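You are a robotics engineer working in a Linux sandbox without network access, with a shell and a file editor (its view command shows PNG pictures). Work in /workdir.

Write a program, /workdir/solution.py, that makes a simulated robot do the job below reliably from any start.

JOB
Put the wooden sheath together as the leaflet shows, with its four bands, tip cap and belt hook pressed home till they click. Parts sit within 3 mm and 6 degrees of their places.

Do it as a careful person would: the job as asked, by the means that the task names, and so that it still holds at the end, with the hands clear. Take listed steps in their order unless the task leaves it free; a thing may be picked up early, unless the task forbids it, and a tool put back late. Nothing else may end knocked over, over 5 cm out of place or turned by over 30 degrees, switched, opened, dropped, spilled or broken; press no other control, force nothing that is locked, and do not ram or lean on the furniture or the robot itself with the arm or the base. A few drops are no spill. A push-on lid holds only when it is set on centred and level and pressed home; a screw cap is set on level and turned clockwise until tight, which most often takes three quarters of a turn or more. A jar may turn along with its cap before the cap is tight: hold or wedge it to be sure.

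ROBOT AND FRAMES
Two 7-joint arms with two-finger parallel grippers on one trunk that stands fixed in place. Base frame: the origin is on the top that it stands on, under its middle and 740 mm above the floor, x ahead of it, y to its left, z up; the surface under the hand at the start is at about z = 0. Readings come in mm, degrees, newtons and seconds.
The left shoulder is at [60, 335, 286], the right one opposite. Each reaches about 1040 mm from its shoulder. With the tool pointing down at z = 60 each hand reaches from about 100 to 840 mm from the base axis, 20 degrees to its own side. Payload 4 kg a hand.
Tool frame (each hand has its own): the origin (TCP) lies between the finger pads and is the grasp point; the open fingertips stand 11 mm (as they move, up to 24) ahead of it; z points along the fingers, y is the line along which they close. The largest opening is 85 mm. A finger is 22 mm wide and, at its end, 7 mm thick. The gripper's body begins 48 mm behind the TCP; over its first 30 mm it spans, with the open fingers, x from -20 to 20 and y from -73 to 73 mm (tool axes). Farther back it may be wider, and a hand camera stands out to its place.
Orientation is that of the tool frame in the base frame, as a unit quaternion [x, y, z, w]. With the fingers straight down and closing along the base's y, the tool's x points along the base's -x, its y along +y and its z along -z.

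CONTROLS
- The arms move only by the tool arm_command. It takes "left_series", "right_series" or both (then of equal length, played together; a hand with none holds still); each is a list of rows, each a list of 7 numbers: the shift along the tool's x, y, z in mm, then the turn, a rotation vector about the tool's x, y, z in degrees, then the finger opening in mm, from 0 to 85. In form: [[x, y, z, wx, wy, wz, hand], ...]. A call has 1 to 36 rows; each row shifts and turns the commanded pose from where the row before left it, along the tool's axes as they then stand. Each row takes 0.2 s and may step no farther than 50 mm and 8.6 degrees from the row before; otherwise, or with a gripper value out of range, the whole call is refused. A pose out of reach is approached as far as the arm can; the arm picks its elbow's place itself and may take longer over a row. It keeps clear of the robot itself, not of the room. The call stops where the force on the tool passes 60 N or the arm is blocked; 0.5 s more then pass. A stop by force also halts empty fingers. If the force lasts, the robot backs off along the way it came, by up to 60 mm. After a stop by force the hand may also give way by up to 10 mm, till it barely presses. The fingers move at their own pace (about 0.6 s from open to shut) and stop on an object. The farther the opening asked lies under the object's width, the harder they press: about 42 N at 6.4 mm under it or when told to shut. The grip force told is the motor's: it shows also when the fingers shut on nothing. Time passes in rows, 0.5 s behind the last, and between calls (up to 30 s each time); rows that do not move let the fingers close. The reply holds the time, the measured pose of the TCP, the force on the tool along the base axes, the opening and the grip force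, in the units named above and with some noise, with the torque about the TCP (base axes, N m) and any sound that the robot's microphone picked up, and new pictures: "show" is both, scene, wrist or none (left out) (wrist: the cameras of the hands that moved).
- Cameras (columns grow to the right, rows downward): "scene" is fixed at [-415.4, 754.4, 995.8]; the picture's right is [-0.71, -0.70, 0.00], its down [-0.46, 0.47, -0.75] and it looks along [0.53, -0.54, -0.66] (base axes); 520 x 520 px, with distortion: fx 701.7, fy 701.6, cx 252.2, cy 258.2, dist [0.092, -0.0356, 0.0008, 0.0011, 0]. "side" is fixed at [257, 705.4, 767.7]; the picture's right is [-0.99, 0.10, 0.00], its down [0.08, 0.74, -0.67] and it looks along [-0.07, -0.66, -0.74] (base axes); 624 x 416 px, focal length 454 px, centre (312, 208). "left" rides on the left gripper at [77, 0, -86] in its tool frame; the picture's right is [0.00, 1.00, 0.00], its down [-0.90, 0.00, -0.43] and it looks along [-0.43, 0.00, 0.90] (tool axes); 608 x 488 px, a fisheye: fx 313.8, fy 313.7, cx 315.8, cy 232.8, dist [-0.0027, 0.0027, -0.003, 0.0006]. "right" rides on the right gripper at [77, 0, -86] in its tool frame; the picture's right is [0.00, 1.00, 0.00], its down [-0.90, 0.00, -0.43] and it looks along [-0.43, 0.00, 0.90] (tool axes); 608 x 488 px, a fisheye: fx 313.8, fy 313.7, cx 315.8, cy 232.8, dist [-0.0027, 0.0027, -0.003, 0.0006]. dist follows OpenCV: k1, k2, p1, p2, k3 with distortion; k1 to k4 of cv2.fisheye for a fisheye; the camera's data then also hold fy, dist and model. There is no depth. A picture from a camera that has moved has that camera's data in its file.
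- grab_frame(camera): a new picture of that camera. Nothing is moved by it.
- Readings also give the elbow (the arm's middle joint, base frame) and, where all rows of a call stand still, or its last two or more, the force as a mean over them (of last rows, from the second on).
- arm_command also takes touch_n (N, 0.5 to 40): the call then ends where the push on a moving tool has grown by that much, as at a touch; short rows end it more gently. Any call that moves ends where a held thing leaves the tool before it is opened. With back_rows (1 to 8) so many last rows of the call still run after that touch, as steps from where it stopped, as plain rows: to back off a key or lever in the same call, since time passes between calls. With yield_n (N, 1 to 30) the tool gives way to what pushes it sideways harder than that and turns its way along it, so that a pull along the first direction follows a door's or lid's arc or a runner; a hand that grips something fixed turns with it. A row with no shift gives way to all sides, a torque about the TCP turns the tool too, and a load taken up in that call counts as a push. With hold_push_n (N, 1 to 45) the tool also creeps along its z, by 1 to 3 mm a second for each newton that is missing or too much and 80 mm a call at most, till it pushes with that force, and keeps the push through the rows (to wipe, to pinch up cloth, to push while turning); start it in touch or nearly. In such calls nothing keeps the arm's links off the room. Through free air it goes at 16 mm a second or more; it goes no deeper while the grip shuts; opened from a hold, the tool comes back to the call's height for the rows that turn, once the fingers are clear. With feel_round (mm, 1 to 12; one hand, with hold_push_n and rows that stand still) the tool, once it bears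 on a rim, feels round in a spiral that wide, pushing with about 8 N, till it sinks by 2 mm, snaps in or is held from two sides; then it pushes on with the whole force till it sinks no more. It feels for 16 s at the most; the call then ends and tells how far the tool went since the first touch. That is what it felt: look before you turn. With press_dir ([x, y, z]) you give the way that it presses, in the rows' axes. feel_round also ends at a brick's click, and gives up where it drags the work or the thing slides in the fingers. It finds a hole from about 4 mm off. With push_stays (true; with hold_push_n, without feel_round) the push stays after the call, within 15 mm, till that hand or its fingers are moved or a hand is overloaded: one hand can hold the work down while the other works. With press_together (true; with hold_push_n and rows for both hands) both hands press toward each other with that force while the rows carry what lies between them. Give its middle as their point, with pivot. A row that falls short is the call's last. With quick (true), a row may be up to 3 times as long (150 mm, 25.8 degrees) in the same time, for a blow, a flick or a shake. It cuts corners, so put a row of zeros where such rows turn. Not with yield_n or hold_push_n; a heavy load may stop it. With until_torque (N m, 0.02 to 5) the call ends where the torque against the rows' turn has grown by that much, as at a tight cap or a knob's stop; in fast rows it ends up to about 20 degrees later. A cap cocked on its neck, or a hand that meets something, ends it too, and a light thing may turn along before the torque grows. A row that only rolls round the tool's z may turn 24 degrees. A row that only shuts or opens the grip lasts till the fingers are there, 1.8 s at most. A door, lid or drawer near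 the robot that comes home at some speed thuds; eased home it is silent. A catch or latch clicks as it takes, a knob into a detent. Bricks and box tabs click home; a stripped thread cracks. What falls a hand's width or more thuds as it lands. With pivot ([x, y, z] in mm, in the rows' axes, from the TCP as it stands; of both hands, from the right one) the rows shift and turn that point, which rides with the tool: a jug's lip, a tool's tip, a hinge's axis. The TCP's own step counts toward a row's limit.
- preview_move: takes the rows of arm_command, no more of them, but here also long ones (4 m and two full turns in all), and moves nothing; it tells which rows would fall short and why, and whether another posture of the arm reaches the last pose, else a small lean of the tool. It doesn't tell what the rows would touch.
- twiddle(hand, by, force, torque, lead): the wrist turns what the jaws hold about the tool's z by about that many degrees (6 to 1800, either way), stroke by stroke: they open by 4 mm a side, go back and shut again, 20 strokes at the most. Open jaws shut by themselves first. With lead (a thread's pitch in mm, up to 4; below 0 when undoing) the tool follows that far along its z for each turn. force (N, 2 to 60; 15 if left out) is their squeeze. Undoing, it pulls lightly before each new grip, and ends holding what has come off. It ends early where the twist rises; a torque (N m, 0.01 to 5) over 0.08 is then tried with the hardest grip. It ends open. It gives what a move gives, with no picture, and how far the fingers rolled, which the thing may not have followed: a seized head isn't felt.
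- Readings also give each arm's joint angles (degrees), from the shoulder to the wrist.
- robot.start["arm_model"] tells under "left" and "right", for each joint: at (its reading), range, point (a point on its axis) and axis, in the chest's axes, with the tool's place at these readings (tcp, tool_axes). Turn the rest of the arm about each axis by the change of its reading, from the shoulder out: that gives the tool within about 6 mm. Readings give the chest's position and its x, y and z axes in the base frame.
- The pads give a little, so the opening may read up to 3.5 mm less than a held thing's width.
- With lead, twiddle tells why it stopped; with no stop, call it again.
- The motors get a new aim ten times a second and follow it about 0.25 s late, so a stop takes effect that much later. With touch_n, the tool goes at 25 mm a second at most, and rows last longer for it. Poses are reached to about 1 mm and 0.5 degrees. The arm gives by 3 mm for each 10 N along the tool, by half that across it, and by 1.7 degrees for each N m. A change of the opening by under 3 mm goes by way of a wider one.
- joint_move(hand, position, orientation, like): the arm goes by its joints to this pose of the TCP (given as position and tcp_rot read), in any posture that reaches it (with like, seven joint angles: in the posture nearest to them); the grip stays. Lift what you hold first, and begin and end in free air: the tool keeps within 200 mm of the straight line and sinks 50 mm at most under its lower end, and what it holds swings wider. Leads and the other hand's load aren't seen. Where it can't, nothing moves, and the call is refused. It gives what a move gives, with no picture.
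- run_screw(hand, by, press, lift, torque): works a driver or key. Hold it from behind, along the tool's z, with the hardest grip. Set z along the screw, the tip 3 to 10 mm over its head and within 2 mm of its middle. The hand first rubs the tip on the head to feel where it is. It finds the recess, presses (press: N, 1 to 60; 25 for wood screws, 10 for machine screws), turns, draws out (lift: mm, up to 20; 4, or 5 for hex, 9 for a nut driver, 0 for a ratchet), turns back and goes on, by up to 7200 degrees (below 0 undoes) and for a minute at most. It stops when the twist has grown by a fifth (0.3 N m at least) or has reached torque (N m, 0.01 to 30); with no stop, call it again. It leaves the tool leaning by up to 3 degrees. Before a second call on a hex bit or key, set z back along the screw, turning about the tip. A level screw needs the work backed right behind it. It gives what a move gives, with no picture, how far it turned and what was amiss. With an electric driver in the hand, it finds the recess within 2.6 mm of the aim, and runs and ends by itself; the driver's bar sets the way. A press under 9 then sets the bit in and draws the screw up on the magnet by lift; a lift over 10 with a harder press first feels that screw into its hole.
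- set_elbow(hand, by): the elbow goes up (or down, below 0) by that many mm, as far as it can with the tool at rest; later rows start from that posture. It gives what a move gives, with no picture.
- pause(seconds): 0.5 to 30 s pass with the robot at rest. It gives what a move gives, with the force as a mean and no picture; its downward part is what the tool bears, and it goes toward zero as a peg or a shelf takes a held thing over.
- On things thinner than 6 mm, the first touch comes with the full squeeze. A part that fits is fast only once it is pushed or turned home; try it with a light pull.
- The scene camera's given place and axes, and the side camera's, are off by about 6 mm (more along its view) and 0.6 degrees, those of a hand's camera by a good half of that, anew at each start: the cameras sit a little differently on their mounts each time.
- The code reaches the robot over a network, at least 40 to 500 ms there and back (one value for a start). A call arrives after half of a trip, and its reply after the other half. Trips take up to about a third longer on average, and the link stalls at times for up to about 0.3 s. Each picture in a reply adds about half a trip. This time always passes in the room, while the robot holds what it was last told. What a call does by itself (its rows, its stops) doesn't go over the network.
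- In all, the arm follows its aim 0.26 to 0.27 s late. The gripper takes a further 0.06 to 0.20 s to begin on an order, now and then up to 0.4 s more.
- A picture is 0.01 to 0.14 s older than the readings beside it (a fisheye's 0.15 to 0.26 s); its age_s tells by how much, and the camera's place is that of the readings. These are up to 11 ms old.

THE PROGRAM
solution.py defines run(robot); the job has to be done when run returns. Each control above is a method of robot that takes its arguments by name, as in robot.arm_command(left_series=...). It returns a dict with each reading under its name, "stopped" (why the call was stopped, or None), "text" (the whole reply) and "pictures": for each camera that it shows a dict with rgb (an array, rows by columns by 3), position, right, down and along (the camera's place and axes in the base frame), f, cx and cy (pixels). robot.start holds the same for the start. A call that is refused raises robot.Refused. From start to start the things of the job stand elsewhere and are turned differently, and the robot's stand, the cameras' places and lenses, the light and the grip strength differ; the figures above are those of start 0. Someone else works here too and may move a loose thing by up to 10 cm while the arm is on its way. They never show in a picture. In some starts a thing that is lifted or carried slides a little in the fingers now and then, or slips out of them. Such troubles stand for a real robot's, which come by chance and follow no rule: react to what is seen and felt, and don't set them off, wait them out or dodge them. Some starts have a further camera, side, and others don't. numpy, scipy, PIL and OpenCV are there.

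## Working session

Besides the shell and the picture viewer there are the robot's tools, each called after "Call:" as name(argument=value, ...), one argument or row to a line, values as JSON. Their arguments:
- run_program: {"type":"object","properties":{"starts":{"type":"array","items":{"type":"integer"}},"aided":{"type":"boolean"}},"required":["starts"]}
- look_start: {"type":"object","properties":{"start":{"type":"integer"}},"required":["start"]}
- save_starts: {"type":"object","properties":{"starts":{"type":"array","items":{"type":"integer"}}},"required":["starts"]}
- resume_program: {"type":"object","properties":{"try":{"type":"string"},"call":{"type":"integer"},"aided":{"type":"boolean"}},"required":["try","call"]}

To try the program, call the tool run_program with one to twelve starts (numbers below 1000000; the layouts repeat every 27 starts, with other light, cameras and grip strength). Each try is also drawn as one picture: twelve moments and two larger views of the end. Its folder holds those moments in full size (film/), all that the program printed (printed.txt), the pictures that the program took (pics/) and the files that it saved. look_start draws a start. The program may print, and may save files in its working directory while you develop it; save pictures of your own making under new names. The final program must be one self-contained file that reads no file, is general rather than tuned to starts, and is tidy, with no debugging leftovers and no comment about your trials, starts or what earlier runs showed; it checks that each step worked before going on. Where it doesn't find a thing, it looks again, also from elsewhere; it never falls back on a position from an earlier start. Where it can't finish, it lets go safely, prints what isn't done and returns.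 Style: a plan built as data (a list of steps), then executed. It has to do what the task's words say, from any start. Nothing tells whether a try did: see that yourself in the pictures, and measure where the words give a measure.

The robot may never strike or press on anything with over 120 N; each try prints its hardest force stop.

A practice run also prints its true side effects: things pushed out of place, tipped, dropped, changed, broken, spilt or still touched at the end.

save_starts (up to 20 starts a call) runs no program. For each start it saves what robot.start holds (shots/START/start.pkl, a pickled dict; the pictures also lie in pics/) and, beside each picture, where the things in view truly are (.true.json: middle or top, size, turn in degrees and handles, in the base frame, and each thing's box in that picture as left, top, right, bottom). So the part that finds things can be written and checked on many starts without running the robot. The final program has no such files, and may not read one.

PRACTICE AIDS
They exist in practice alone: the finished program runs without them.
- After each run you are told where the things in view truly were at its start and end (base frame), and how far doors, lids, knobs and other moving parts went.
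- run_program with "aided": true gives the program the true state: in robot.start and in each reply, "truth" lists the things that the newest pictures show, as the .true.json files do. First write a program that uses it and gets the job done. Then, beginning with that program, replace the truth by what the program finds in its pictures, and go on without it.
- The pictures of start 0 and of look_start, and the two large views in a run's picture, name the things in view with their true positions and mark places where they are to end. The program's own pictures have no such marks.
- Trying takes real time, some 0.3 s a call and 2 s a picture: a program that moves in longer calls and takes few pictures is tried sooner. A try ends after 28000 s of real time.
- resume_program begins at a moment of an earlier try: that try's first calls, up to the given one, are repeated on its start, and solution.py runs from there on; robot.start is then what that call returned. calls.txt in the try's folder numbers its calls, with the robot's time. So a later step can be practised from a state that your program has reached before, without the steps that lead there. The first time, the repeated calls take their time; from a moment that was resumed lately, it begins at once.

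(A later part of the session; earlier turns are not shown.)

```bash
cd /workdir; cat src/00_head.py src/10_geometry.py src/20_shapes.py src/30_views.py
```

```text
"""Put the banded sheath together: pegs, front, four bands, tip cap and belt hook.

Lengths are in mm, angles in degrees, forces in N; a pose is a 4 x 4 matrix in the base frame.
The file goes from the bottom up: geometry, the parts' shapes, seeing, the arms, the skills, the plan.
"""
import functools
import itertools
import re
from dataclasses import dataclass, replace

import cv2
import numpy as np
from scipy.optimize import least_squares, linear_sum_assignment
from scipy.spatial import ConvexHull, cKDTree
from scipy.spatial.transform import Rotation


class Trouble(Exception):
    """Something did not go as planned; the step is tried again from a new look."""


class NoWay(Trouble):
    """A hand has no free way to a pose; another pose may do."""
# ---------------------------------------------------------------- geometry

UP = np.array([0.0, 0.0, 1.0])
FINGERS_DOWN = np.diag([-1.0, 1.0, -1.0, 1.0])
WRIST_TO_TCP = 309.5
inverse = np.linalg.inv


def norm(v):
    return np.linalg.norm(v, axis=-1)


def unit(v):
    return v / np.maximum(norm(v), 1e-9)[..., None]


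def dot(a, b):
    return (a * b).sum(-1)


def wrap(angle):
    return (angle + 180) % 360 - 180


def shift(x=0.0, y=0.0, z=0.0):
    pose = np.eye(4)
    pose[:3, 3] = x, y, z
    return pose


def turn(x=0.0, y=0.0, z=0.0):
    """The turn about the origin that has this rotation vector."""
    pose = np.eye(4)
    pose[:3, :3] = Rotation.from_rotvec([x, y, z], degrees=True).as_matrix()
    return pose


def from_six(six):
    return shift(*six[:3]) @ turn(*six[3:])


def to_six(pose):
    return np.r_[pose[:3, 3], Rotation.from_matrix(pose[:3, :3]).as_rotvec(degrees=True)]


def placed(pose, points):
    """Points in the frame of a pose, or of each of a stack of poses, as seen from outside."""
    moved = np.asarray(points, float) @ np.swapaxes(pose[..., :3, :3], -1, -2)
    return moved + (pose[:3, 3] if pose.ndim == 2 else pose[..., None, :3, 3])


def heading(pose):
    return np.degrees(np.arctan2(pose[..., 1, 0], pose[..., 0, 0]))


def pointing(yaw, lean):
    """A tool pointing down. At yaw 0 its camera is on the -x side; a lean above 0 puts the camera underneath."""
    return turn(z=yaw) @ turn(y=-lean) @ FINGERS_DOWN


def wrist_of(tools):
    return tools[..., :3, 3] - WRIST_TO_TCP * tools[..., :3, 2]


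def to_stance(tool):
    """A tool pose as numbers that blend well: the wrist's x and y, the TCP's z, then yaw, pitch and roll."""
    angles = Rotation.from_matrix((tool @ FINGERS_DOWN)[:3, :3]).as_euler("ZYX", degrees=True)
    return np.r_[wrist_of(tool)[:2], tool[2, 3], angles]


def from_stances(stances):
    tools = np.tile(np.eye(4), (len(stances), 1, 1))
    tools[:, :3, :3] = Rotation.from_euler("ZYX", stances[:, 3:], degrees=True).as_matrix() @ FINGERS_DOWN[:3, :3]
    tools[:, :3, 3] = stances[:, :3] + WRIST_TO_TCP * tools[:, :3, 2] * (1, 1, 0)
    return tools


def blend(stances, step, swing):
    """Tool poses along the legs between stances, about step mm and at most swing degrees apart."""
    out = []
    for a, b in zip(stances, stances[1:]):
        length = 12 * norm(np.diff(from_stances(np.linspace(a, b, 13))[:, :3, 3], axis=0)).max()
        count = int(np.ceil(max(length / step, np.abs(b[3:] - a[3:]).sum() / swing, 1e-3)))
        out.append(np.linspace(a, b, count + 1)[1:])
    return from_stances(np.vstack(out))


def corners(low, high):
    return np.array(list(itertools.product(*zip(low, high))), float)


def box_skin(low, high, gap):
    """Points on the faces of a box, at most gap apart."""
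    axes = [np.linspace(a, b, int(np.ceil((b - a) / gap)) + 1) for a, b in zip(low, high)]
    grid = np.stack(np.meshgrid(*axes), -1).reshape(-1, 3)
    return grid[(np.isclose(grid, low) | np.isclose(grid, high)).any(1)]


def thinned(points, gap):
    """The lowest point in each cell of a grid."""
    points = points[np.argsort(points[:, 2])]
    return points[np.unique((points / gap).round(), axis=0, return_index=True)[1]]


def circle(radius, count=12):
    angles = np.linspace(0, 2 * np.pi, count, endpoint=False)
    return radius * np.stack([np.cos(angles), np.sin(angles)], 1)


def prism(outline, bottom, top):
    return np.array([(x, y, z) for x, y in outline for z in (bottom, top)], float)
# ---------------------------------------------------------------- the shapes of the things

class Shape:
    """A body made of convex pieces, with points along their edges.

    Pits are the rims of its holes and rests the ways it can lie, the steadiest first. Twins are the turns that leave it
    fitting the same, looks those that leave it looking the same. If it has a face, that is what shows clear edges.
    """

    def __init__(self, name, colour, pieces, gap=2.0, pits=(), rests=(np.eye(4),), twins=(np.eye(4),), looks=None, face=None):
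        self.name, self.colour, self.pieces, self.pits, self.twins, self.looks = name, colour, pieces, pits, twins, looks or twins
        self.points, self.face = np.vstack(pieces), face or self
        self.middle = (self.points.min(0) + self.points.max(0)) / 2
        self.rests = [shift(z=-placed(rest, self.points - self.middle)[:, 2].min()) @ rest @ shift(*-self.middle) for rest in rests]
        self.planes, self.rims, edges, walked = [], [], [], 0.0
        for hull in map(ConvexHull, pieces):
            rows = []
            for face, k in itertools.product(range(len(hull.simplices)), range(3)):
                normals = hull.equations[[face, hull.neighbors[face, k]], :3]
                if face < hull.neighbors[face, k] and normals[0] @ normals[1] < 0.9999:
                    a, b = hull.points[np.delete(hull.simplices[face], k)]
                    rows += [(a + at * unit(b - a), unit(b - a), *normals) for at in np.arange(-walked % gap, norm(b - a), gap)]
                    walked += norm(b - a)
            self.planes.append(np.unique(hull.equations.round(6), axis=0))
            self.rims.append(np.vstack([hull.points] + [row[0] for row in rows[::3]]))
            edges += rows
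        self.edges, self.skin = np.array(edges), thinned(np.vstack(self.rims), 4 * gap)

    def crossed(self, eye, ends, far=np.inf):
        """Which lines of sight pass through the body before they have gone far times the way to their ends."""
        hit = np.zeros(len(ends), bool)
        for planes in self.planes:
            rate = (ends - eye) @ planes[:, :3].T + 1e-12
            cut = -(planes[:, :3] @ eye + planes[:, 3]) / rate
            hit |= np.where(rate < 0, cut, 0).max(1) < np.where(rate > 0, cut, far).min(1, initial=far)
        return hit

    def outline(self, eye):
        """Points of the outline seen from a place, and at each the way from the body's colour to the other one."""
        points, ways, one, two = self.edges.transpose(1, 0, 2)
        out = unit(np.cross(ways, points - eye))
        out *= np.sign(dot(out, one + two))[:, None]
        keep = dot(one, points - eye) * dot(two, points - eye) < 0
        keep[keep] = ~self.crossed(eye, points[keep] + 0.3 * out[keep])
        points, out = [points[keep]], [out[keep]]
        for rim in self.pits:
            across = unit(np.cross(np.roll(rim, -1, 0) - np.roll(rim, 1, 0), rim - eye))
            points.append(rim)
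            out.append(across * np.sign(dot(across, rim.mean(0) - rim))[:, None])
        return np.vstack(points), np.vstack(out)


class Thing:
    """A shape that lies somewhere or rides on a carrier, which is a hand or another thing."""

    def __init__(self, shape, pose=None):
        self.shape, self.carrier = shape, None
        self.seat = pose            # its pose in the carrier's frame
        self.lost = pose is None
        self.clicked = False        # whether it has been heard to click home on its carrier
        self.home = False           # whether it is known to be home still
        self.turnings = 0           # how often it was turned round because it did not fit
        self.misses = 0             # how often in a row the fingers failed to get hold of it

    @property
    def pose(self):
        return self.carrier.pose @ self.seat if self.carrier else self.seat

    @pose.setter
    def pose(self, pose):
        self.seat, self.lost = inverse(self.carrier.pose) @ pose if self.carrier else pose, False

    @property
    def middle(self):
        return placed(self.pose, self.shape.middle)

    def ride(self, carrier):
        pose, self.carrier = self.pose, carrier
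        self.pose = pose

    def lose(self):
        """From now on only its last known place is kept, as a hint for the search."""
        self.ride(None)
        self.lost, self.clicked, self.home = True, False, False

    def moves_with(self, other):
        return other in (self, self.carrier) or (isinstance(self.carrier, Thing) and self.carrier.moves_with(other))

    def solids(self):
        return [placed(self.pose, piece) for piece in self.shape.pieces]


def round_pit(x, y, z, radius):
    return np.c_[circle(radius, 16), np.zeros(16)] + (x, y, z)


def square_pit(x, y, z, half_x, half_y):
    steps = np.linspace(-0.75, 0.75, 6)
    rim = [(t, -1) for t in steps] + [(1, t) for t in steps] + [(-t, 1) for t in steps] + [(-1, -t) for t in steps]
    return np.c_[np.multiply(rim, (half_x, half_y)), np.zeros(len(rim))] + (x, y, z)


def rounded(half_width, half_height, radius):
    """The four corner arcs of a rectangle."""
    angles = np.radians(np.add.outer([0, 90, 180, 270], [0, 30, 60, 90]))
    centres = np.array([(1, 1), (-1, 1), (-1, -1), (1, -1)]) * (half_width - radius, half_height - radius)
    return centres[:, None] + radius * np.stack([np.cos(angles), np.sin(angles)], -1)


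def along_x(outline, *xs):
    return np.array([(x, y, z) for y, z in np.reshape(outline, (-1, 2)) for x in xs], float)


def band_pieces(width, height, radius=4.6, wall=0.7, length=14.7):
    outer, inner = rounded(width / 2, height / 2, radius), rounded(width / 2 - wall, height / 2 - wall, radius - wall)
    bends = [np.vstack([outer[k], inner[k, [0, -1]]]) for k in range(4)]
    walls = [np.array([outer[k - 1, -1], inner[k - 1, -1], outer[k, 0], inner[k, 0]]) for k in range(4)]
    return [along_x(outline, -length / 2, length / 2) for outline in bends + walls]


# The sheath's frame: origin in the middle of the mouth's lower edge, x toward the tip, z up.
# Its sections, each by two ends: x, half width, the front's height, and how far along x the rounding goes.
SECTIONS = np.array([[(0, 29.2, 17.6, 0.8), (70, 28.5, 18.4, 0)], [(70, 27.1, 17.3, 0), (135, 26.2, 16.6, 0)],
                     [(135, 24.8, 15.4, 0), (200, 23.7, 14.6, 0)], [(200, 22.2, 13.6, 0), (260, 21, 12.9, 0)],
                     [(260, 19.6, 11.9, 0), (315, 17.4, 11.1, 0)], [(315, 16.3, 10.1, 0), (335, 13.3, 8.4, -0.55)]])
# The spur's two pieces, by corners: x, y and the way that the rounding goes.
SPUR = [[(0, 20, 0.8, 0), (-7, 41.2, 0.65, -0.2), (-4, 43.7, 0.25, -0.6), (12, 34.2, 0, -1), (12, 20, 0, 0)],
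        [(12, 20, 0, 0), (12, 34.2, 0, -1), (29, 28.7, 0, -1), (29, 20, 0, 0)]]
BACK_HEIGHT, SEEN_HEIGHT = 11.0, 10.0       # of the back's inner face: where it is touched, and where it is seen
HOLES = [(35, 20.5), (35, -20.5), (232, 14.8), (232, -14.8)]
SLOT_X, SLOT_Z = 35.2, 18.0


def wood_pieces(bottom, top, radius=0.0):
    """The sheath's outline as convex pieces with rounded upper edges; top(h) is the height where the front's is h."""
    outlines = [[(x, side * w, dx, -side, h) for x, w, h, dx in ends for side in (1, -1)] for ends in SECTIONS]
    pieces = []
    for outline in outlines + [[(*corner, 17.6) for corner in piece] for piece in SPUR]:
        pieces.append(np.array([point for x, y, dx, dy, h in outline for point in [(x, y, bottom)] + [
            (x + a * radius * dx, y + a * radius * dy, top(h) - b * radius) for a, b in ((0, 1), (0.29, 0.29), (1, 0))]]))
    return pieces


def half_width(x):
    return np.interp(x, *SECTIONS.reshape(-1, 4).T[:2])


BACK = Shape("back", "wood", wood_pieces(0, lambda h: BACK_HEIGHT), face=Shape(
    "inner face", "wood", wood_pieces(SEEN_HEIGHT - 0.1, lambda h: SEEN_HEIGHT), pits=[round_pit(*hole, SEEN_HEIGHT, 3.4) for hole in HOLES]))
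FRONT = Shape("front", "wood", wood_pieces(0, lambda h: h, 5), pits=[square_pit(SLOT_X, 0, SLOT_Z, 11.2, 5.5)])
SHEATH = Shape("sheath", "wood", wood_pieces(0, lambda h: h + BACK_HEIGHT, 5), pits=[square_pit(SLOT_X, 0, SLOT_Z + BACK_HEIGHT, 11.2, 5.5)])

HALF_TURNS = [np.eye(4), turn(x=180), turn(y=180), turn(z=180)]
PEG = Shape("peg", "dark", [np.vstack([prism(circle(2.85), -6.6, 6.6), prism(circle(1.7), -7.8, 7.8)])], 0.8,
            rests=[np.eye(4), turn(y=90)], twins=[flip @ turn(z=yaw) for flip in HALF_TURNS[:2] for yaw in range(0, 360, 15)])
BANDS = [Shape(f"band {k + 1}", "brass", band_pieces(*size), 1.5, rests=[np.eye(4), turn(y=90), turn(x=90)], looks=HALF_TURNS)
         for k, size in enumerate([(56.3, 31), (51.7, 29.2), (46.6, 27.6), (41.4, 25.4)])]
CAP_SECTIONS = [(0, 16.6, 11.9), (2.5, 17.4, 11.8), (20, 17.3, 11.2), (27, 15.1, 10.4), (32, 10.3, 8.7), (34.3, 4.7, 4.4)]
CAP = Shape("tip cap", "brass", [np.vstack([along_x(rounded(w, h, min(4.4, 0.8 * h)), x) for x, w, h in CAP_SECTIONS])], 1.2,
            rests=[np.eye(4), turn(y=-90), turn(x=90), turn(y=90), turn(y=55), turn(y=90) @ turn(z=26)], looks=HALF_TURNS[:2])
# The hook from the side, with half its width: tenon, body and overhang. Its origin is where the tenon meets the body.
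HOOK_PARTS = [([(-10.9, 0), (-10.9, -7.6), (-10, -8.6), (10, -8.6), (10.9, -7.6), (10.9, 0)], 4.5),
              ([(-16.5, 0), (16.1, 0), (13.5, 8.7), (9.6, 17.4), (-11.5, 16.2), (-16.8, 11.3)], 8.8),
              ([(13.5, 8.7), (29.7, 9.2), (33, 10.8), (30.1, 13.7), (9.6, 17.4)], 8.8)]
HOOK = Shape("belt hook", "dark", [prism(side, -half, half)[:, [0, 2, 1]] for side, half in HOOK_PARTS], 1.2,
             rests=[np.eye(4), turn(x=90), turn(x=-90), turn(x=180)])

PLATE = Shape("plate", "wood", [corners((-73, -44, 0), (73, 44, 16))] + [prism(circle(7, 6) + (12, y), 16, 22) for y in (-35, 35)], 4,
              pits=[round_pit(x, y, 16, 3.7) for x in (-53, -13) for y in (-20, 20)] + [square_pit(42, 0, 16, 5.5, 11.7)])
LEAFLET = Shape("leaflet", "paper", [along_x([(-96, 0), (-94, 0), (45, 265)], -210, 210)], 8)
LEAFLET_SOLIDS = [corners((-220, -104 + 7.05 * i, 0), (220, 106, 13.25 * (i + 1))) for i in range(20)]
# ---------------------------------------------------------------- pictures

def values_at(image, pixels):
    return cv2.remap(image, pixels.astype(np.float32), None, cv2.INTER_LINEAR, borderMode=cv2.BORDER_REPLICATE)


def ramp(value, zero, one):
    return np.clip((value - zero) / (one - zero), 0, 1)


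def grown(image, by):
    return cv2.dilate(image, np.ones((2 * by + 1,) * 2, np.uint8))


def closed(image, by):
    """An image with its dark gaps filled."""
    return cv2.morphologyEx(image, cv2.MORPH_CLOSE, np.ones((2 * by + 1,) * 2, np.uint8))


def glint(red, yellow, light):
    """The white highlights on brass."""
    return ramp(red, -0.04, -0.16) * ramp(light, 0.05, 0.25) * grown(ramp(yellow, 0.25, 0.4), 12)


# From a picture's tones: how surely a pixel has a colour, and an image that falls by about 1 where that colour ends.
SHARES = {
    "paper": lambda red, yellow, light: closed(ramp(red, -0.05, -0.11) * ramp(light, -0.1, 0.15) * ramp(yellow, 0.03, 0), 12),
    "wood": lambda red, yellow, light: ramp(yellow + 0.3 * light, 0.08, 0.17) * ramp(yellow, 0.42, 0.3),
    "brass": lambda red, yellow, light: np.minimum(ramp(yellow, 0.2, 0.38) + glint(red, yellow, light), 1),
    "dark": lambda red, yellow, light: ramp(red - 0.1 * light, 0.11, 0.23) * ramp(yellow, 0.36, 0.26) * ramp(light, 0.1, -0.1),
    "pit": lambda red, yellow, light: ramp(closed(light, 8) - light, 0.15, 0.5),
}
SHADES = {
    "paper": lambda red, yellow, light: light - 3 * red,
    "wood": lambda red, yellow, light: 0.8 * np.exp(light) + 2 * np.minimum(yellow, 0.15),
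    "brass": lambda red, yellow, light: np.minimum(np.maximum(1.8 * yellow, 0) + 0.9 * glint(red, yellow, light), 1),
    "dark": lambda red, yellow, light: 1.5 * np.minimum(red, 0.3) - np.exp(light),
}


class View:
    """A picture and the camera that took it."""

    def __init__(self, picture, hand=None):
        self.rgb, self.hand, self.images = picture["rgb"], hand, {}
        self.focal = np.array([picture["f"], picture.get("fy", picture["f"])])
        self.centre = np.array([picture["cx"], picture["cy"]])
        self.fisheye = picture.get("model") == "fisheye"
        self.bends = np.array(picture.get("dist", [0.0]))[:4 if self.fisheye else 2]
        u, _, vt = np.linalg.svd(np.stack([picture["right"], picture["down"], picture["along"]], 1))
        self.told = shift(*picture["position"])
        self.told[:3, :3] = u @ vt
        if hand:
            self.tool, self.opening = hand.tool, hand.width

    @property
    def pose(self):
        return self.tool @ self.hand.mount if self.hand else self.told

    @property
    def eye(self):
        return self.pose[:3, 3]

    def stretch(self, t):
        return 1 + t * t * np.polyval(self.bends[::-1], t * t)

    def pixels(self, points):
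        pose = self.pose
        local = (points - pose[:3, 3]) @ pose[:3, :3]
        off = np.maximum(norm(local[..., :2]), 1e-9)
        t = np.arctan2(off, local[..., 2])
        t = np.minimum(t, 1.6) if self.fisheye else np.tan(np.minimum(t, 0.9))
        return local[..., :2] * (t * self.stretch(t) / off)[..., None] * self.focal + self.centre

    def rays(self, pixels):
        flat = (pixels - self.centre) / self.focal
        t = size = np.maximum(norm(flat), 1e-9)
        for _ in range(4):
            t = size / self.stretch(t)
        t = t if self.fisheye else np.arctan(t)
        return np.concatenate([flat * (np.sin(t) / size)[..., None], np.cos(t)[..., None]], -1) @ self.pose[:3, :3].T

    def on_plane(self, pixels, z):
        rays = self.rays(pixels)
        return self.eye + rays * ((z - self.eye[2]) / np.minimum(rays[..., 2], -1e-3))[..., None]

    def shows(self, points):
        """Whether points are in the picture and not behind the hand's own fingers."""
        pixels = self.pixels(points)
        seen = ((pixels > 3) & (pixels < np.array(self.rgb.shape[1::-1]) - 4)).all(-1)
        if self.hand:
            seen &= norm((pixels - self.centre) / self.focal) < 0.97
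            to_tool = inverse(self.tool)
            boxes = np.array(finger_boxes(self.opening) + body_boxes(self.opening)[:1])
            eye, ends = placed(to_tool, self.eye), placed(to_tool, points[seen])
            cuts = (boxes - eye) / (ends - eye + 1e-9)[:, None, None]
            enter, leave = cuts.min(2).max(-1), cuts.max(2).min(-1)
            seen[seen] = ~((enter < leave) & (enter > 0) & (enter < 0.995)).any(1)
        return seen

    def sample(self, image, points):
        """The values of an image of this view at a table of points."""
        return values_at(image, self.pixels(points))

    def tones(self):
        """How much redder, yellower and brighter than the table each pixel is, as logarithms."""
        red, green, blue = np.log(cv2.GaussianBlur(self.rgb.astype(np.float32), (0, 0), 0.7) + 8).transpose(2, 0, 1)
        tones = np.dstack([red - green, green - blue, green])
        spots = table_grid(self.eye if self.hand else (300, 0), 400, 16)
        found = self.sample(tones, spots)[self.shows(spots)]
        warm = found[(found[:, 0] > np.percentile(found[:, 0], 80) - 0.08) & (found[:, 2] > 3.8)]
        return (tones - np.median(warm, 0)).transpose(2, 0, 1)

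    def share(self, colour):
        if ("share", colour) not in self.images:
            self.images["share", colour] = SHARES[colour](*self.tones).astype(np.float32)
        return self.images["share", colour]

    def shade(self, colour):
        if ("shade", colour) not in self.images:
            self.images["shade", colour] = SHADES[colour](*self.tones).astype(np.float32)
        return self.images["shade", colour]

    def cover(self, things):
        """A mask of the pixels that some things take up."""
        mask = np.zeros(self.rgb.shape[:2], np.uint8)
        for thing in things:
            for rim in thing.shape.rims:
                cv2.fillConvexPoly(mask, cv2.convexHull((8 * self.pixels(placed(thing.pose, rim))).round().astype(np.int32)), 1, shift=3)
        return mask

    def trust(self, points):
        """More for what is near and below the camera."""
        return (300 / norm(points - self.eye)) ** 2 * np.maximum(unit(self.eye - points)[..., 2], 0.3)


def table_grid(middle, half, cell, z=0.0):
    steps = np.arange(-half, half + cell / 2, cell)
    return np.stack(np.meshgrid(middle[0] + steps, middle[1] + steps, [z], indexing="ij"), -1)[:, :, 0]


def match_grain(views, middle, reach):
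    """Pairs of pixels that show the same spot of the table's grain, each with a weight for either direction."""
    cell, half = 0.75, 22
    grid, maps, pairs = table_grid(middle, 190, cell), [], []
    for view in views:
        grain = view.sample(cv2.GaussianBlur(np.log(view.rgb.sum(2, dtype=np.float32) + 10), (0, 0), 0.7), grid)
        coarse = grid[::4, ::4]
        usable = view.shows(coarse) & (norm(coarse - view.eye) ** 2 / view.eye[2] < 450)
        usable = cv2.erode(usable.astype(np.uint8), np.ones((13, 13), np.uint8))
        maps.append((grain - cv2.GaussianBlur(grain, (0, 0), 5), usable))
    spots = range(half + reach, len(grid) - half - reach, 28)
    for (i, j), x, y in itertools.product(itertools.combinations(range(len(views)), 2), spots, spots):
        patch = maps[i][0][x - half:x + half + 1, y - half:y + half + 1]
        if not (maps[i][1][x // 4, y // 4] and maps[j][1][x // 4, y // 4]) or patch.std() > 0.05:
            continue
        wide = half + reach
        fit = cv2.matchTemplate(maps[j][0][x - wide:x + wide + 1, y - wide:y + wide + 1], patch, cv2.TM_CCOEFF_NORMED)
        a, b = np.unravel_index(fit.argmax(), fit.shape)
        if fit[a, b] < 0.55 or min(a, b) == 0 or max(a, b) == 2 * reach:
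            continue
        q = fit[a - 1:a + 2, b - 1:b + 2]
        cross = (q[2, 2] + q[0, 0] - q[0, 2] - q[2, 0]) / 4
        peak = -np.array([[q[2, 1] + q[0, 1] - 2 * q[1, 1], cross], [cross, q[1, 2] + q[1, 0] - 2 * q[1, 1]]])
        sharpness, axes = np.linalg.eigh(peak)
        if sharpness[0] > 0.002:
            off = np.array([a, b]) - reach + np.linalg.solve(peak, [q[2, 1] - q[0, 1], q[1, 2] - q[1, 0]]) / 2
            pairs.append((i, j, grid[x, y], grid[x, y] + np.r_[off * cell, 0], (axes * np.sqrt(10 * sharpness)).T))
    return pairs


def calibrate(hand, views, middle):
    """Find how a hand's camera sits from views of one spot of the table; gives the number of good matches."""
    good = 0
    for reach in (15, 6):
        pairs = match_grain(views, middle, reach)
        if len(pairs) < 20:
            break
        first, second, *spots, weights = map(np.array, zip(*pairs))
        which, spots, mount = np.r_[first, second], np.vstack(spots), hand.mount
        pixels = [view.pixels(spots[which == k]) for k, view in enumerate(views)]

        def misfit(trial):
            hand.mount = mount @ from_six(trial)
            for k, view in enumerate(views):
                spots[which == k] = view.on_plane(pixels[k], 0.0)
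            apart = np.einsum("nij,nj->ni", weights, spots[:len(pairs), :2] - spots[len(pairs):, :2])
            return np.r_[apart.ravel(), trial * (0.03, 0.03, 0.03, 0.2, 0.2, 0.2)]

        errors = misfit(least_squares(misfit, np.zeros(6), loss="cauchy", f_scale=0.2, x_scale=[1, 1, 1, 0.3, 0.3, 0.3]).x)
        good = int((norm(errors[:-6].reshape(-1, 2)) < 0.3).sum())
    return good
```

```bash
cd /workdir; cp -r src dev/src_036; cat src/40_finding.py src/55_holds.py src/60_bench.py
```

```text
# ---------------------------------------------------------------- finding shapes in pictures

TABLE_MIDDLE = (450, 0)
FLAT = (30, 30, 0.01, 0.001, 0.001, 15)     # how far a thing that lies on something may be from a guess


def find_edges(view, colour, points, out, reach):
    """Near each point, the pixel where the colour ends; with the way across the edge and the edge's strength."""
    pixels = view.pixels(points)
    along = unit(view.pixels(points + 0.1 * np.cross(out, unit(points - view.eye))) - pixels)
    across = along[:, ::-1] * (1, -1)
    across *= np.sign(dot(across, view.pixels(points + 0.1 * out) - pixels))[:, None]
    steps = np.arange(-reach - 1, reach + 1.1, 0.5)
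    lines = pixels[:, None] + across[:, None] * steps[:, None]
    profiles = sum(values_at(view.shade(colour), lines + k * along[:, None]) for k in (-1, 0, 1)) / 3
    drops, steps = profiles[:, :-4] - profiles[:, 4:], steps[2:-2]
    peak = np.clip((drops * np.exp(-0.5 * (steps / reach) ** 2)).argmax(1), 1, len(steps) - 2)
    before, top, after = (drops[np.arange(len(peak)), peak + k] for k in (-1, 0, 1))
    at = steps[peak] + np.clip(0.25 * (before - after) / np.minimum(before - 2 * top + after, -1e-6), -0.5, 0.5)
    return pixels + across * at[:, None], across, np.maximum(top, 0)


def visible_outline(view, shape, pose, others=()):
    """The part of a shape's outline that a view shows free of the others, in the shape's frame."""
    points, out = shape.face.outline(placed(inverse(pose), view.eye))
    seen = view.shows(placed(pose, points))
    for other in others:
        into = inverse(other.pose)
        far = np.inf if other.shape.colour == shape.colour else 1.0
        seen &= ~other.shape.crossed(placed(into, view.eye), placed(into @ pose, points + 0.5 * out), far)
    return points[seen], out[seen]


def fit(shape, pose, views, freedom=FLAT, reaches=(8, 5, 3, 2), others=(), axes=np.eye(4)):
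    """Lay a shape's outline on the edges in some views. Gives the pose and the share of the outline that is on an edge.

    The freedom tells how far the pose may change along and about the given axes.
    """
    frame = shift(*placed(pose, shape.middle))
    frame[:3, :3] = axes[:3, :3]
    local, six, stiffness = inverse(frame) @ pose, np.zeros(6), 1 / np.square(freedom)
    stiffness[5] += 1e6 * (shape is PEG and abs(pose[2, 2]) > 0.99)       # a standing peg has no heading
    for reach in reaches:
        pose, found = frame @ from_six(six) @ local, []
        for view in views:
            points, out = visible_outline(view, shape, pose, others)
            if len(points):
                found.append((view, points, *find_edges(view, shape.colour, placed(pose, points), out @ pose[:3, :3].T, reach)))
        if not found:
            return pose, 0.0

        def misfit(trial):
            moved = frame @ from_six(trial) @ local
            return np.concatenate([dot(view.pixels(placed(moved, points)) - edge, across) for view, points, edge, across, _ in found])

        strength = ramp(np.concatenate([entry[-1] for entry in found]), 0.03, 0.25)
        for _ in range(3):
            errors = misfit(six)
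            slopes = np.array([(misfit(six + step) - errors) * 1e3 for step in np.eye(6) * 1e-3])
            weighted = slopes * strength / (1 + (errors / (0.2 * reach)) ** 2)
            six = six - np.linalg.solve(weighted @ slopes.T + np.diag(stiffness), weighted @ errors + stiffness * six)
    return frame @ from_six(six) @ local, float(np.mean(strength * ramp(np.abs(misfit(six)), 1.5, 0.5)))


def search(views, colour, inside, outside, yaws, cell, others=(), count=1, unseen=0.5):
    """Poses on the table at which the inside points have a colour that the outside points lack.

    Gives so many for each yaw, with their scores, the best first. What no view shows has the share unseen of the colour.
    """
    points = np.vstack([inside, outside])
    signs = np.r_[np.full(len(inside), 1 / len(inside)), np.full(len(outside), -1 / len(outside))]
    maps, found, covers = {}, [], [grown(view.cover(others), 2) for view in views]
    for z in np.unique(points[:, 2]):
        grid, votes, weights = table_grid(TABLE_MIDDLE, 660, cell, z), 0, 0.1
        for view, cover in zip(views, covers):
            pixels = view.pixels(grid)
            weight = cv2.resize(view.shows(grid[1::3, 1::3]) * view.trust(grid[1::3, 1::3]), grid.shape[:2]) * (1 - values_at(cover, pixels))
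            votes, weights = votes + weight * (values_at(view.share(colour), pixels) - unseen), weights + weight
        maps[z] = (votes / weights).astype(np.float32)
    radius = int(norm(points[:, :2]).max() / cell) + 1
    for yaw in yaws:
        cells, score = (placed(turn(z=yaw), points)[:, :2] / cell).round().astype(int) + radius, 0
        for z, votes in maps.items():
            kernel = np.zeros((2 * radius + 1,) * 2, np.float32)
            np.add.at(kernel, tuple(cells[points[:, 2] == z].T), signs[points[:, 2] == z])
            score = score + cv2.filter2D(votes, -1, kernel, borderType=cv2.BORDER_CONSTANT)
        for _ in range(count):
            _, best, _, spot = cv2.minMaxLoc(score)
            found.append((best, shift(*grid[spot[::-1]][:2]) @ turn(z=yaw)))
            cv2.circle(score, spot, radius, -1, -1)
    return sorted(found, key=lambda entry: -entry[0])


def find_spots(views, colour, z, radius, others):
    """Places where a patch of a colour, of about this radius and at this height, may be; the clearest first."""
    inside = prism(np.vstack([circle(0.75 * radius, 12), circle(0.35 * radius, 6)]), z, z)
    found = search(views, colour, inside, prism(circle(2 * radius + 4, 16), z, z), [0], min(radius / 2, 4), others, 30, 0.0)
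    least = 0.05 if colour == "brass" else 0.12     # a band that lies flat shows only as a thin ring
    return [placed(pose, (0, 0, z)) for score, pose in found if score > least and pose[0, 3] > -45 and abs(pose[1, 3]) < 615]


def find_leaflet(views):
    """The pose of the leaflet, which faces the middle of the table; None if it is not made out."""
    def face(xs, rises):
        return np.array([(x, 141 * rise - 96, max(265 * rise, 0)) for x in xs for rise in rises])

    across, rises = np.linspace(-200, 200, 21), (0.03, 0.2, 0.4, 0.6, 0.8, 0.97)
    outside = np.vstack([face((-250, -228, 228, 250), rises), face(across[::2], (-0.1, 1.08))])
    found = search(views, "paper", face(across, rises), outside, np.arange(-180, 180, 6), 10)
    facing = [pose for _, pose in found if placed(inverse(pose), (300, 0, 0))[1] < 0]
    fits = [fit(LEAFLET, pose, views, reaches=(20, 12, 8, 5)) for pose in facing[:4]]
    pose, support = max(fits, key=lambda entry: entry[1], default=(None, 0))
    return pose if support > 0.15 else None


def find_half(views, others, z):
    """The pose of the likeliest half of the sheath, about z high, apart from the others; or None."""
    xs = np.arange(5.0, 335, 10)
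    widths = np.interp(xs, (0, 335), (29.5, 15))
    inside = np.array([(x, side * w, z) for x, w in zip(xs, widths - 5) for side in (-1, 0, 1)])
    outside = np.array([(x, side * w, z) for x, w in zip(xs[2:], widths[2:] + 7) for side in (-1, 1)]
                       + [(x, y, z) for x in (-16, -9, 343, 350) for y in (-12, -4, 4, 12)])
    score, pose = search(views, "wood", inside, outside, np.arange(-180, 180, 4), 4, others)[0]
    return pose if score > 0.4 else None


def pits_seen(view, shape, pose):
    """How dark a view is where a shape has its holes."""
    middles = placed(pose, [rim.mean(0) for rim in shape.face.pits])
    return float(view.sample(view.share("pit"), middles[None]).mean())


def find_plate(views, others):
    """The pose of the plate, which has the table's colour and is known by its holes; None if it is not made out."""
    holes = np.array([rim.mean(0) for rim in PLATE.pits] + [(42, -7, 16), (42, 7, 16)]).round(1)
    around = (holes[:5, None] + np.c_[circle(15, 6), np.zeros(6)]).reshape(-1, 3)
    score, pose = search(views, "pit", holes, around, np.arange(-180, 180, 3), 2.5, others)[0]
    return fit(PLATE, pose, views, reaches=(4, 3, 2), others=others)[0] if score > 0.25 else None


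def stencil(view, shape, pose):
    """Weights that are positive on a shape's image and negative on a seam round it, and their corner in the picture."""
    body = view.cover([Thing(shape, pose)])
    wider = grown(body, 4)
    x, y, width, height = cv2.boundingRect(wider)
    body, seam = (mask[y:y + height, x:x + width].astype(np.float32) for mask in (body, wider - body))
    return body / max(body.sum(), 1) - seam / max(seam.sum(), 1), x, y


def likeness(view, shape, pose, reach=0, hidden=0):
    """How well a shape at a pose matches the colours in a view; within reach pixels, the pose is moved to the best match."""
    weights, x, y = stencil(view, shape, pose)
    if not weights.size:
        return 0.0, pose
    share = np.pad(view.share(shape.colour) * (1 - hidden), reach)[y:y + weights.shape[0] + 2 * reach, x:x + weights.shape[1] + 2 * reach]
    _, score, _, spot = cv2.minMaxLoc(cv2.matchTemplate(share, weights, cv2.TM_CCORR))
    middle = placed(pose, shape.middle)
    return score, shift(*view.on_plane(view.pixels(middle) + spot - reach, middle[2]) - middle) @ pose


def recognise(views, shape, near, floor, others):
    """How a shape best lies near a point, going by the first view and checked in the rest: a score and the pose."""
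    view, guesses = views[0], []
    hidden = view.cover([other for other in others if other.shape.colour == shape.colour])
    for rest in shape.rests:
        is_ring = shape in BANDS and abs(rest[2, 0]) > 0.9
        reach = int((28 if is_ring else 15) * view.focal[0] / norm(near - view.eye))
        spot = view.on_plane(view.pixels(near), floor + placed(rest, shape.middle)[2])
        poses = [shift(*spot[:2], floor) @ turn(z=yaw) @ rest for yaw in range(0, 360 if len(shape.looks) < 4 else 180, 15)]
        guesses += sorted((likeness(view, shape, pose, reach, hidden) for pose in poses), key=lambda entry: -entry[0])[:2]
    best, results = max(score for score, _ in guesses), []
    for score, pose in guesses:
        if score > best - 0.2:
            pose, support = fit(shape, pose, [view], reaches=(5, 3, 2), others=others)
            seeing = [v for v in views if v.shows(placed(pose, shape.middle[None]))[0]] or [view]
            match = np.average([likeness(v, shape, pose, 1)[0] for v in seeing], weights=[v.trust(near) ** 0.5 for v in seeing])
            results.append(((match + support) / 2, pose))
    return max(results, key=lambda entry: entry[0])
# ---------------------------------------------------------------- ways to hold each part

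@dataclass(eq=False)
class Hold:
    """Where the tool is in a part's frame, how wide the part is there, and how much less good this is than the best."""
    pose: np.ndarray
    width: float
    cost: float = 0.0
    rough: bool = False         # good for moving the part, but not for fitting it


def low_corner(x, z, yaw, lean, width):
    """The tool pose whose fingertips have their lower corner at this x and z."""
    return grip_pose((x, 0, z), yaw, lean, width, 11 * np.sign(lean))


def centred(x, z, yaw, lean, width):
    """The tool pose whose fingertips have their middle at this x, and their lower corner at this z."""
    return grip_pose((x, 0, z + 11 * abs(np.sin(np.radians(lean)))), yaw, lean, width)


def upright_holds(places, bottom, width, leans=(0, -15, 15, -30, 30)):
    """Holds across y from above, for some places along x; width tells how wide the part is at each."""
    return [Hold(centred(x + np.cos(np.radians(yaw)) * lean / 10, bottom, yaw, lean, width(x)), width(x), abs(lean) / 30 + abs(x - places[0]) / 60)
            for x in places for yaw in (0, 180) for lean in leans]


def tumbling_holds(frame, half_x, half_z, width):
    """Holds across a box's y, slanted so that it can be taken lying on one side and put down on the next."""
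    holds = []
    for quarter, yaw in itertools.product(range(4), (0, 180)):
        long, high = (half_z, half_x) if quarter % 2 else (half_x, half_z)
        inward = (long - 1.5 - 22 * np.cos(np.radians(32))) * np.cos(np.radians(yaw))
        holds.append(Hold(frame @ turn(y=90 * quarter) @ low_corner(inward, 1.5 - high, yaw, 32, width), width, 1.5))
    return holds


def endwise_holds(frame, length, x, z):
    """Holds by a part's two ends, for where there is no room beside it."""
    return [Hold(frame @ turn(z=quarter) @ centred(x, z, yaw, lean, length), length, 3.0, True)
            for quarter in (90, -90) for yaw, lean in ((180, 30), (180, 45), (0, -30), (0, -45))]


def brass_holds(shape, length, width, height):
    """The first hold is the one for threading: the hand leans toward the sheath's tip, with its camera underneath."""
    middle = shape.middle[0]
    frame = shift(middle)
    holds = ([Hold(frame @ centred(min(5, 15 - middle), 2.2 - height / 2, 180, WORK_LEAN, width), width)]
             + upright_holds([middle, 6][:1 + (shape is CAP)], 3 - height / 2, lambda x: width, ALL_LEANS)
             + tumbling_holds(frame, length / 2, height / 2, width)[:4]
             + tumbling_holds(frame @ turn(x=90), length / 2, width / 2, height)[:4]
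             + endwise_holds(frame, length, *((-2, 1.8 - height / 2) if shape is CAP else (width / 2 - 8, height / 2 - 16))))
    every_way = [replace(hold, pose=look @ hold.pose) for look in shape.looks for hold in holds]
    return [every_way[i] for i in sorted(np.unique([hold.pose.round(2) + 0.0 for hold in every_way], axis=0, return_index=True)[1])]


def peg_holds():
    """For a standing peg, also hard by a wall; for one that lies and is to be stood up; and for one that lies and is only to be moved."""
    lying = turn(y=-90)
    by_the_edge = [grip_pose((0, 0, 1.5), 0, 0, 6, across) for across in (8.5, -8.5)]
    return ([Hold(grip_pose((0, 0, 1.5), 0, 0, 6, 6.5), 6)]
            + [Hold(low_corner(-np.sign(lean) * inward, z, 0, lean, 6), 6, abs(lean) / 25 + 0.5 * (lean < 0) + (size > 30) + z - 0.6)
               for size, inward, z in ((15, 4.0, 0.6), (30, 2.5, 0.6), (45, 0.0, 0.6), (45, 0.0, 3.0)) for lean in (size, -size)]
            + [Hold(pose, 6, 1.0) for pose in by_the_edge]
            + [Hold(shift(z=0.6) @ turn(x=roll) @ shift(z=-1.5) @ pose, 6.5, 6.0, True) for pose in by_the_edge for roll in (30, -30)]
            + [Hold(lying @ low_corner(4.6, -2.4, 0, -60, 6), 6, 1.0), Hold(lying @ centred(5, -2.3, 0, 0, 6), 6, 0.5)]
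            + [Hold(lying @ low_corner(-lean / 20, -2.4, 0, lean, 6), 6, 2.0) for lean in (-30, 30)])


def wood_width(x):
    return 2 * half_width(x)


WORK_LEAN = 25.0
ALL_LEANS = 0, -15, 15, -30, 30, -45, 45, -60
HOLDS = {
    PEG: peg_holds(),
    BACK: upright_holds([150, 118], 1.5, wood_width),
    FRONT: (upright_holds([150, 118, 180], 3.0, wood_width)
            + [replace(hold, cost=hold.cost + 3, rough=True) for hold in upright_holds([150, 118], 6.5, wood_width, (0, -20, 20))]),
    SHEATH: upright_holds([115, 166], 1.5, wood_width),
    CAP: brass_holds(CAP, 35, 36, 25),
    HOOK: (upright_holds([0], 2.0, lambda x: 18, ALL_LEANS) + tumbling_holds(shift(*HOOK.middle) @ turn(z=90), 8.8, 13, 49.6)
           + endwise_holds(shift(*HOOK.middle), 49.6, -2, -10)
           + [Hold(centred(x, 6.0, yaw, -60, 18), 18, 4.0, True) for x, yaw in ((13, 0), (-8, 180))]),
    **{band: brass_holds(band, 15, *size) for band, size in zip(BANDS, [(58, 32), (53, 30), (48, 28), (43, 26.5)])},
}
# ---------------------------------------------------------------- the bench: what is where, and getting there

CAMERA_AT = np.array([77.0, 0.0, -86.0])                # in the tool's frame
GAZE = np.array([-np.sin(0.27), 0.0, np.cos(0.27)])     # the middle of what the fingers leave free
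YAWS = np.arange(-180, 180, 15.0)
HOVER = 45.0                                            # how far over a grasp the hand waits and looks


class Bench:
    """The robot at its table, and what it knows of the things there."""

    def __init__(self, robot):
        self.rig = Rig(robot)
        self.hands = self.rig.hands
        self.active = self.hands[0]
        self.body, self.front, self.hook = Thing(BACK), Thing(FRONT), Thing(HOOK)
        self.pegs = [Thing(PEG) for _ in HOLES]
        self.brass = [Thing(shape) for shape in (*BANDS, CAP)]
        self.leaflet, self.plate = Thing(LEAFLET), Thing(PLATE)
        self.things = [self.body, self.front, self.hook, *self.pegs, *self.brass, self.plate]
        self.wall, self.parks, self.parked_arms = None, {}, {}
        self.setbacks = []          # hands and tool poses that led to trouble, each with what it costs to try again
        self.cornered = set()       # hands that found no way out of where they are
        self.blocked = None         # a thing that the fingers could not get at
        self.doubted = []           # things that are looked for anew, though they are likely to be where they were
        self.surveyed = self.stand_chosen = self.squared = self.inspected = False

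    def known(self, without=None):
        """The things whose place is known, less one thing or hand and all that moves with it."""
        gone = [without or self] + [thing for thing in self.things if thing.lost]
        return [thing for thing in self.things if not any(map(thing.moves_with, gone))]

    def loose(self):
        return [thing for thing in self.known() if not thing.carrier and thing is not self.plate]

    def room(self, without=None, graze=0.0, bare=False):
        """What the hands have to keep clear of, if bare only what stays; the plate is fixed, so they may be let graze it by some mm."""
        things = [thing for thing in self.known(without) if thing is self.plate or not bare]
        solids = [solid - graze * UP * (thing is self.plate) for thing in things for solid in thing.solids()]
        return Room(solids + [placed(self.leaflet.pose, solid) for solid in LEAFLET_SOLIDS], self.wall)

    def note_leaflet(self, pose):
        """The leaflet stands before the wall, which runs along the table; the hands wait clear of both."""
        self.leaflet.pose = pose
        normal = turn(z=90 * round(heading(pose) / 90))[:3, 1]
        self.wall = normal, max((placed(pose, LEAFLET_SOLIDS[0]) @ normal).max(), 410.0)
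        room = self.room()
        for hand in self.hands:
            wrists = [(490, 420, 0), (450, 540, 0), (470, 150, -60), (460, 110, -60), (440, 60, -60)]
            tools = np.array([shift(x, y * hand.side, 655) @ pointing(180, lean) @ shift(z=WRIST_TO_TCP) for x, y, lean in wrists])
            free = room.in_reach(hand.side, tools) & (room.hand_gaps(tools, WIDE_OPEN, WIDE_OPEN)[2] > 0)
            self.parks[hand] = tools[free.argmax()]
            self.parked_arms[hand] = Arm(hand.side, self.parks[hand], WIDE_OPEN)

    def free_spot(self, hand):
        """A spot of the table that is in a hand's easy reach and far from the wall."""
        normal = self.wall[0]
        return np.array([330.0, -30 * hand.side, 0]) if abs(normal[0]) > 0.5 else np.array([420.0, -100 * normal[1], 0])

    def travel(self, hand, goal):
        """Bring a hand to a tool pose through free air; tells whether there was a way."""
        room, opening = self.room(hand), hand.width if hand.load else max(hand.width, hand.opening)
        load = [placed(inverse(hand.tool) @ thing.pose, thing.shape.skin) for thing in self.known() if thing.moves_with(hand)]
        ways = free_ways(room, hand.other.as_obstacle(), hand.side, hand.tool, goal, opening, np.vstack(load) if load else None)
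        for way in itertools.islice(ways, 0, 18, 3):
            if hand.can_follow(way):
                return hand.follow(way, room)
        return False

    def park(self, hand):
        if norm(hand.tool[:3, 3] - self.parks[hand][:3, 3]) < 20 or self.travel(hand, self.parks[hand]):
            return
        if not (self.travel(hand.other, self.parks[hand.other]) and self.travel(hand, self.parks[hand])):
            self.cornered.add(hand)
            raise Trouble(f"the {hand.name} hand found no way to its waiting place")

    def go(self, hand, goal):
        """Travel with the other hand out of the way, unless it is at work too."""
        if not hand.other.load:
            self.park(hand.other)
        self.active = hand
        return self.travel(hand, goal)

    def hover(self, hand, tool):
        """Bring a hand over a tool pose; where there is no way, that pose is avoided from then on."""
        if not self.go(hand, shift(z=HOVER) @ tool):
            self.setbacks.append((hand, tool, 30))
            raise NoWay(f"the {hand.name} hand found no free way")

    def unwind(self):
        """Bring an arm that is wound up or cornered back to its usual posture, high over a free spot."""
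        for hand in [hand for hand in self.hands if self.wall and (hand.is_wound() or hand in self.cornered)]:
            tools = [shift(*self.free_spot(hand)[:2], 220) @ pointing(yaw, 0) for yaw in YAWS[::4]]
            tools.sort(key=lambda tool: abs(posture(hand.side, tool)[2]))
            self.cornered.discard(hand)
            if not any(self.go(hand, tool) for tool in tools[:5]):
                hand.rise(max(220 - hand.tool[2, 3], 0))
            hand.swing_to(tools[0])

    def other_arm(self, hand):
        return hand.other.as_obstacle() if hand.other.load else self.parked_arms[hand.other]

    def look(self, target, distance, lean=-15.0, yaw=None, hands=None, headroom=40.0):
        """Take a picture of a point from about this distance, lean and yaw; None if no hand gets there."""
        room, options = self.room(), []
        stances = np.array(list(itertools.product(YAWS, (-45, -30, -15, 0, 15, 30))), float)
        tools = np.array([shift(*target) @ pointing(*stance) for stance in stances]) @ shift(*-(CAMERA_AT + distance * GAZE))
        sight = link_line(placed(tools, CAMERA_AT[None])[:, 0], target + (0, 0, 45), 20)
        for hand in hands or [hand for hand in self.hands if not hand.load]:
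            cost = np.abs(stances[:, 1] - lean) / 15 + strain(hand.side, tools) + 1.2 * (hand is not self.active)
            if yaw is None:
                cost += np.abs(wrap(stances[:, 0] - to_stance(hand.tool)[3])) / 150
            else:
                cost += np.abs(wrap(2 * (stances[:, 0] - yaw[0])) / 2 if yaw[1] else wrap(stances[:, 0] - yaw[0])) / 20
            good = np.flatnonzero(room.in_reach(hand.side, tools) & (room.gap(sight) > 0))
            options += [(cost[i], hand.side, i) for i in good]
        failures = 0
        for _, side, i in sorted(options):
            hand = self.hands[side < 0]
            _, fingers, body = room.hand_gaps(tools[i], WIDE_OPEN, WIDE_OPEN)
            if min(fingers, body) < 20 or tools[i, 2, 3] < headroom + 20 or self.other_arm(hand).gap(side, tools[i], WIDE_OPEN) < 35:
                continue
            hand.opening = WIDE_OPEN
            if self.go(hand, tools[i]):
                return hand.picture()
            failures += 1
            if failures > 4:
                break
        return None
```

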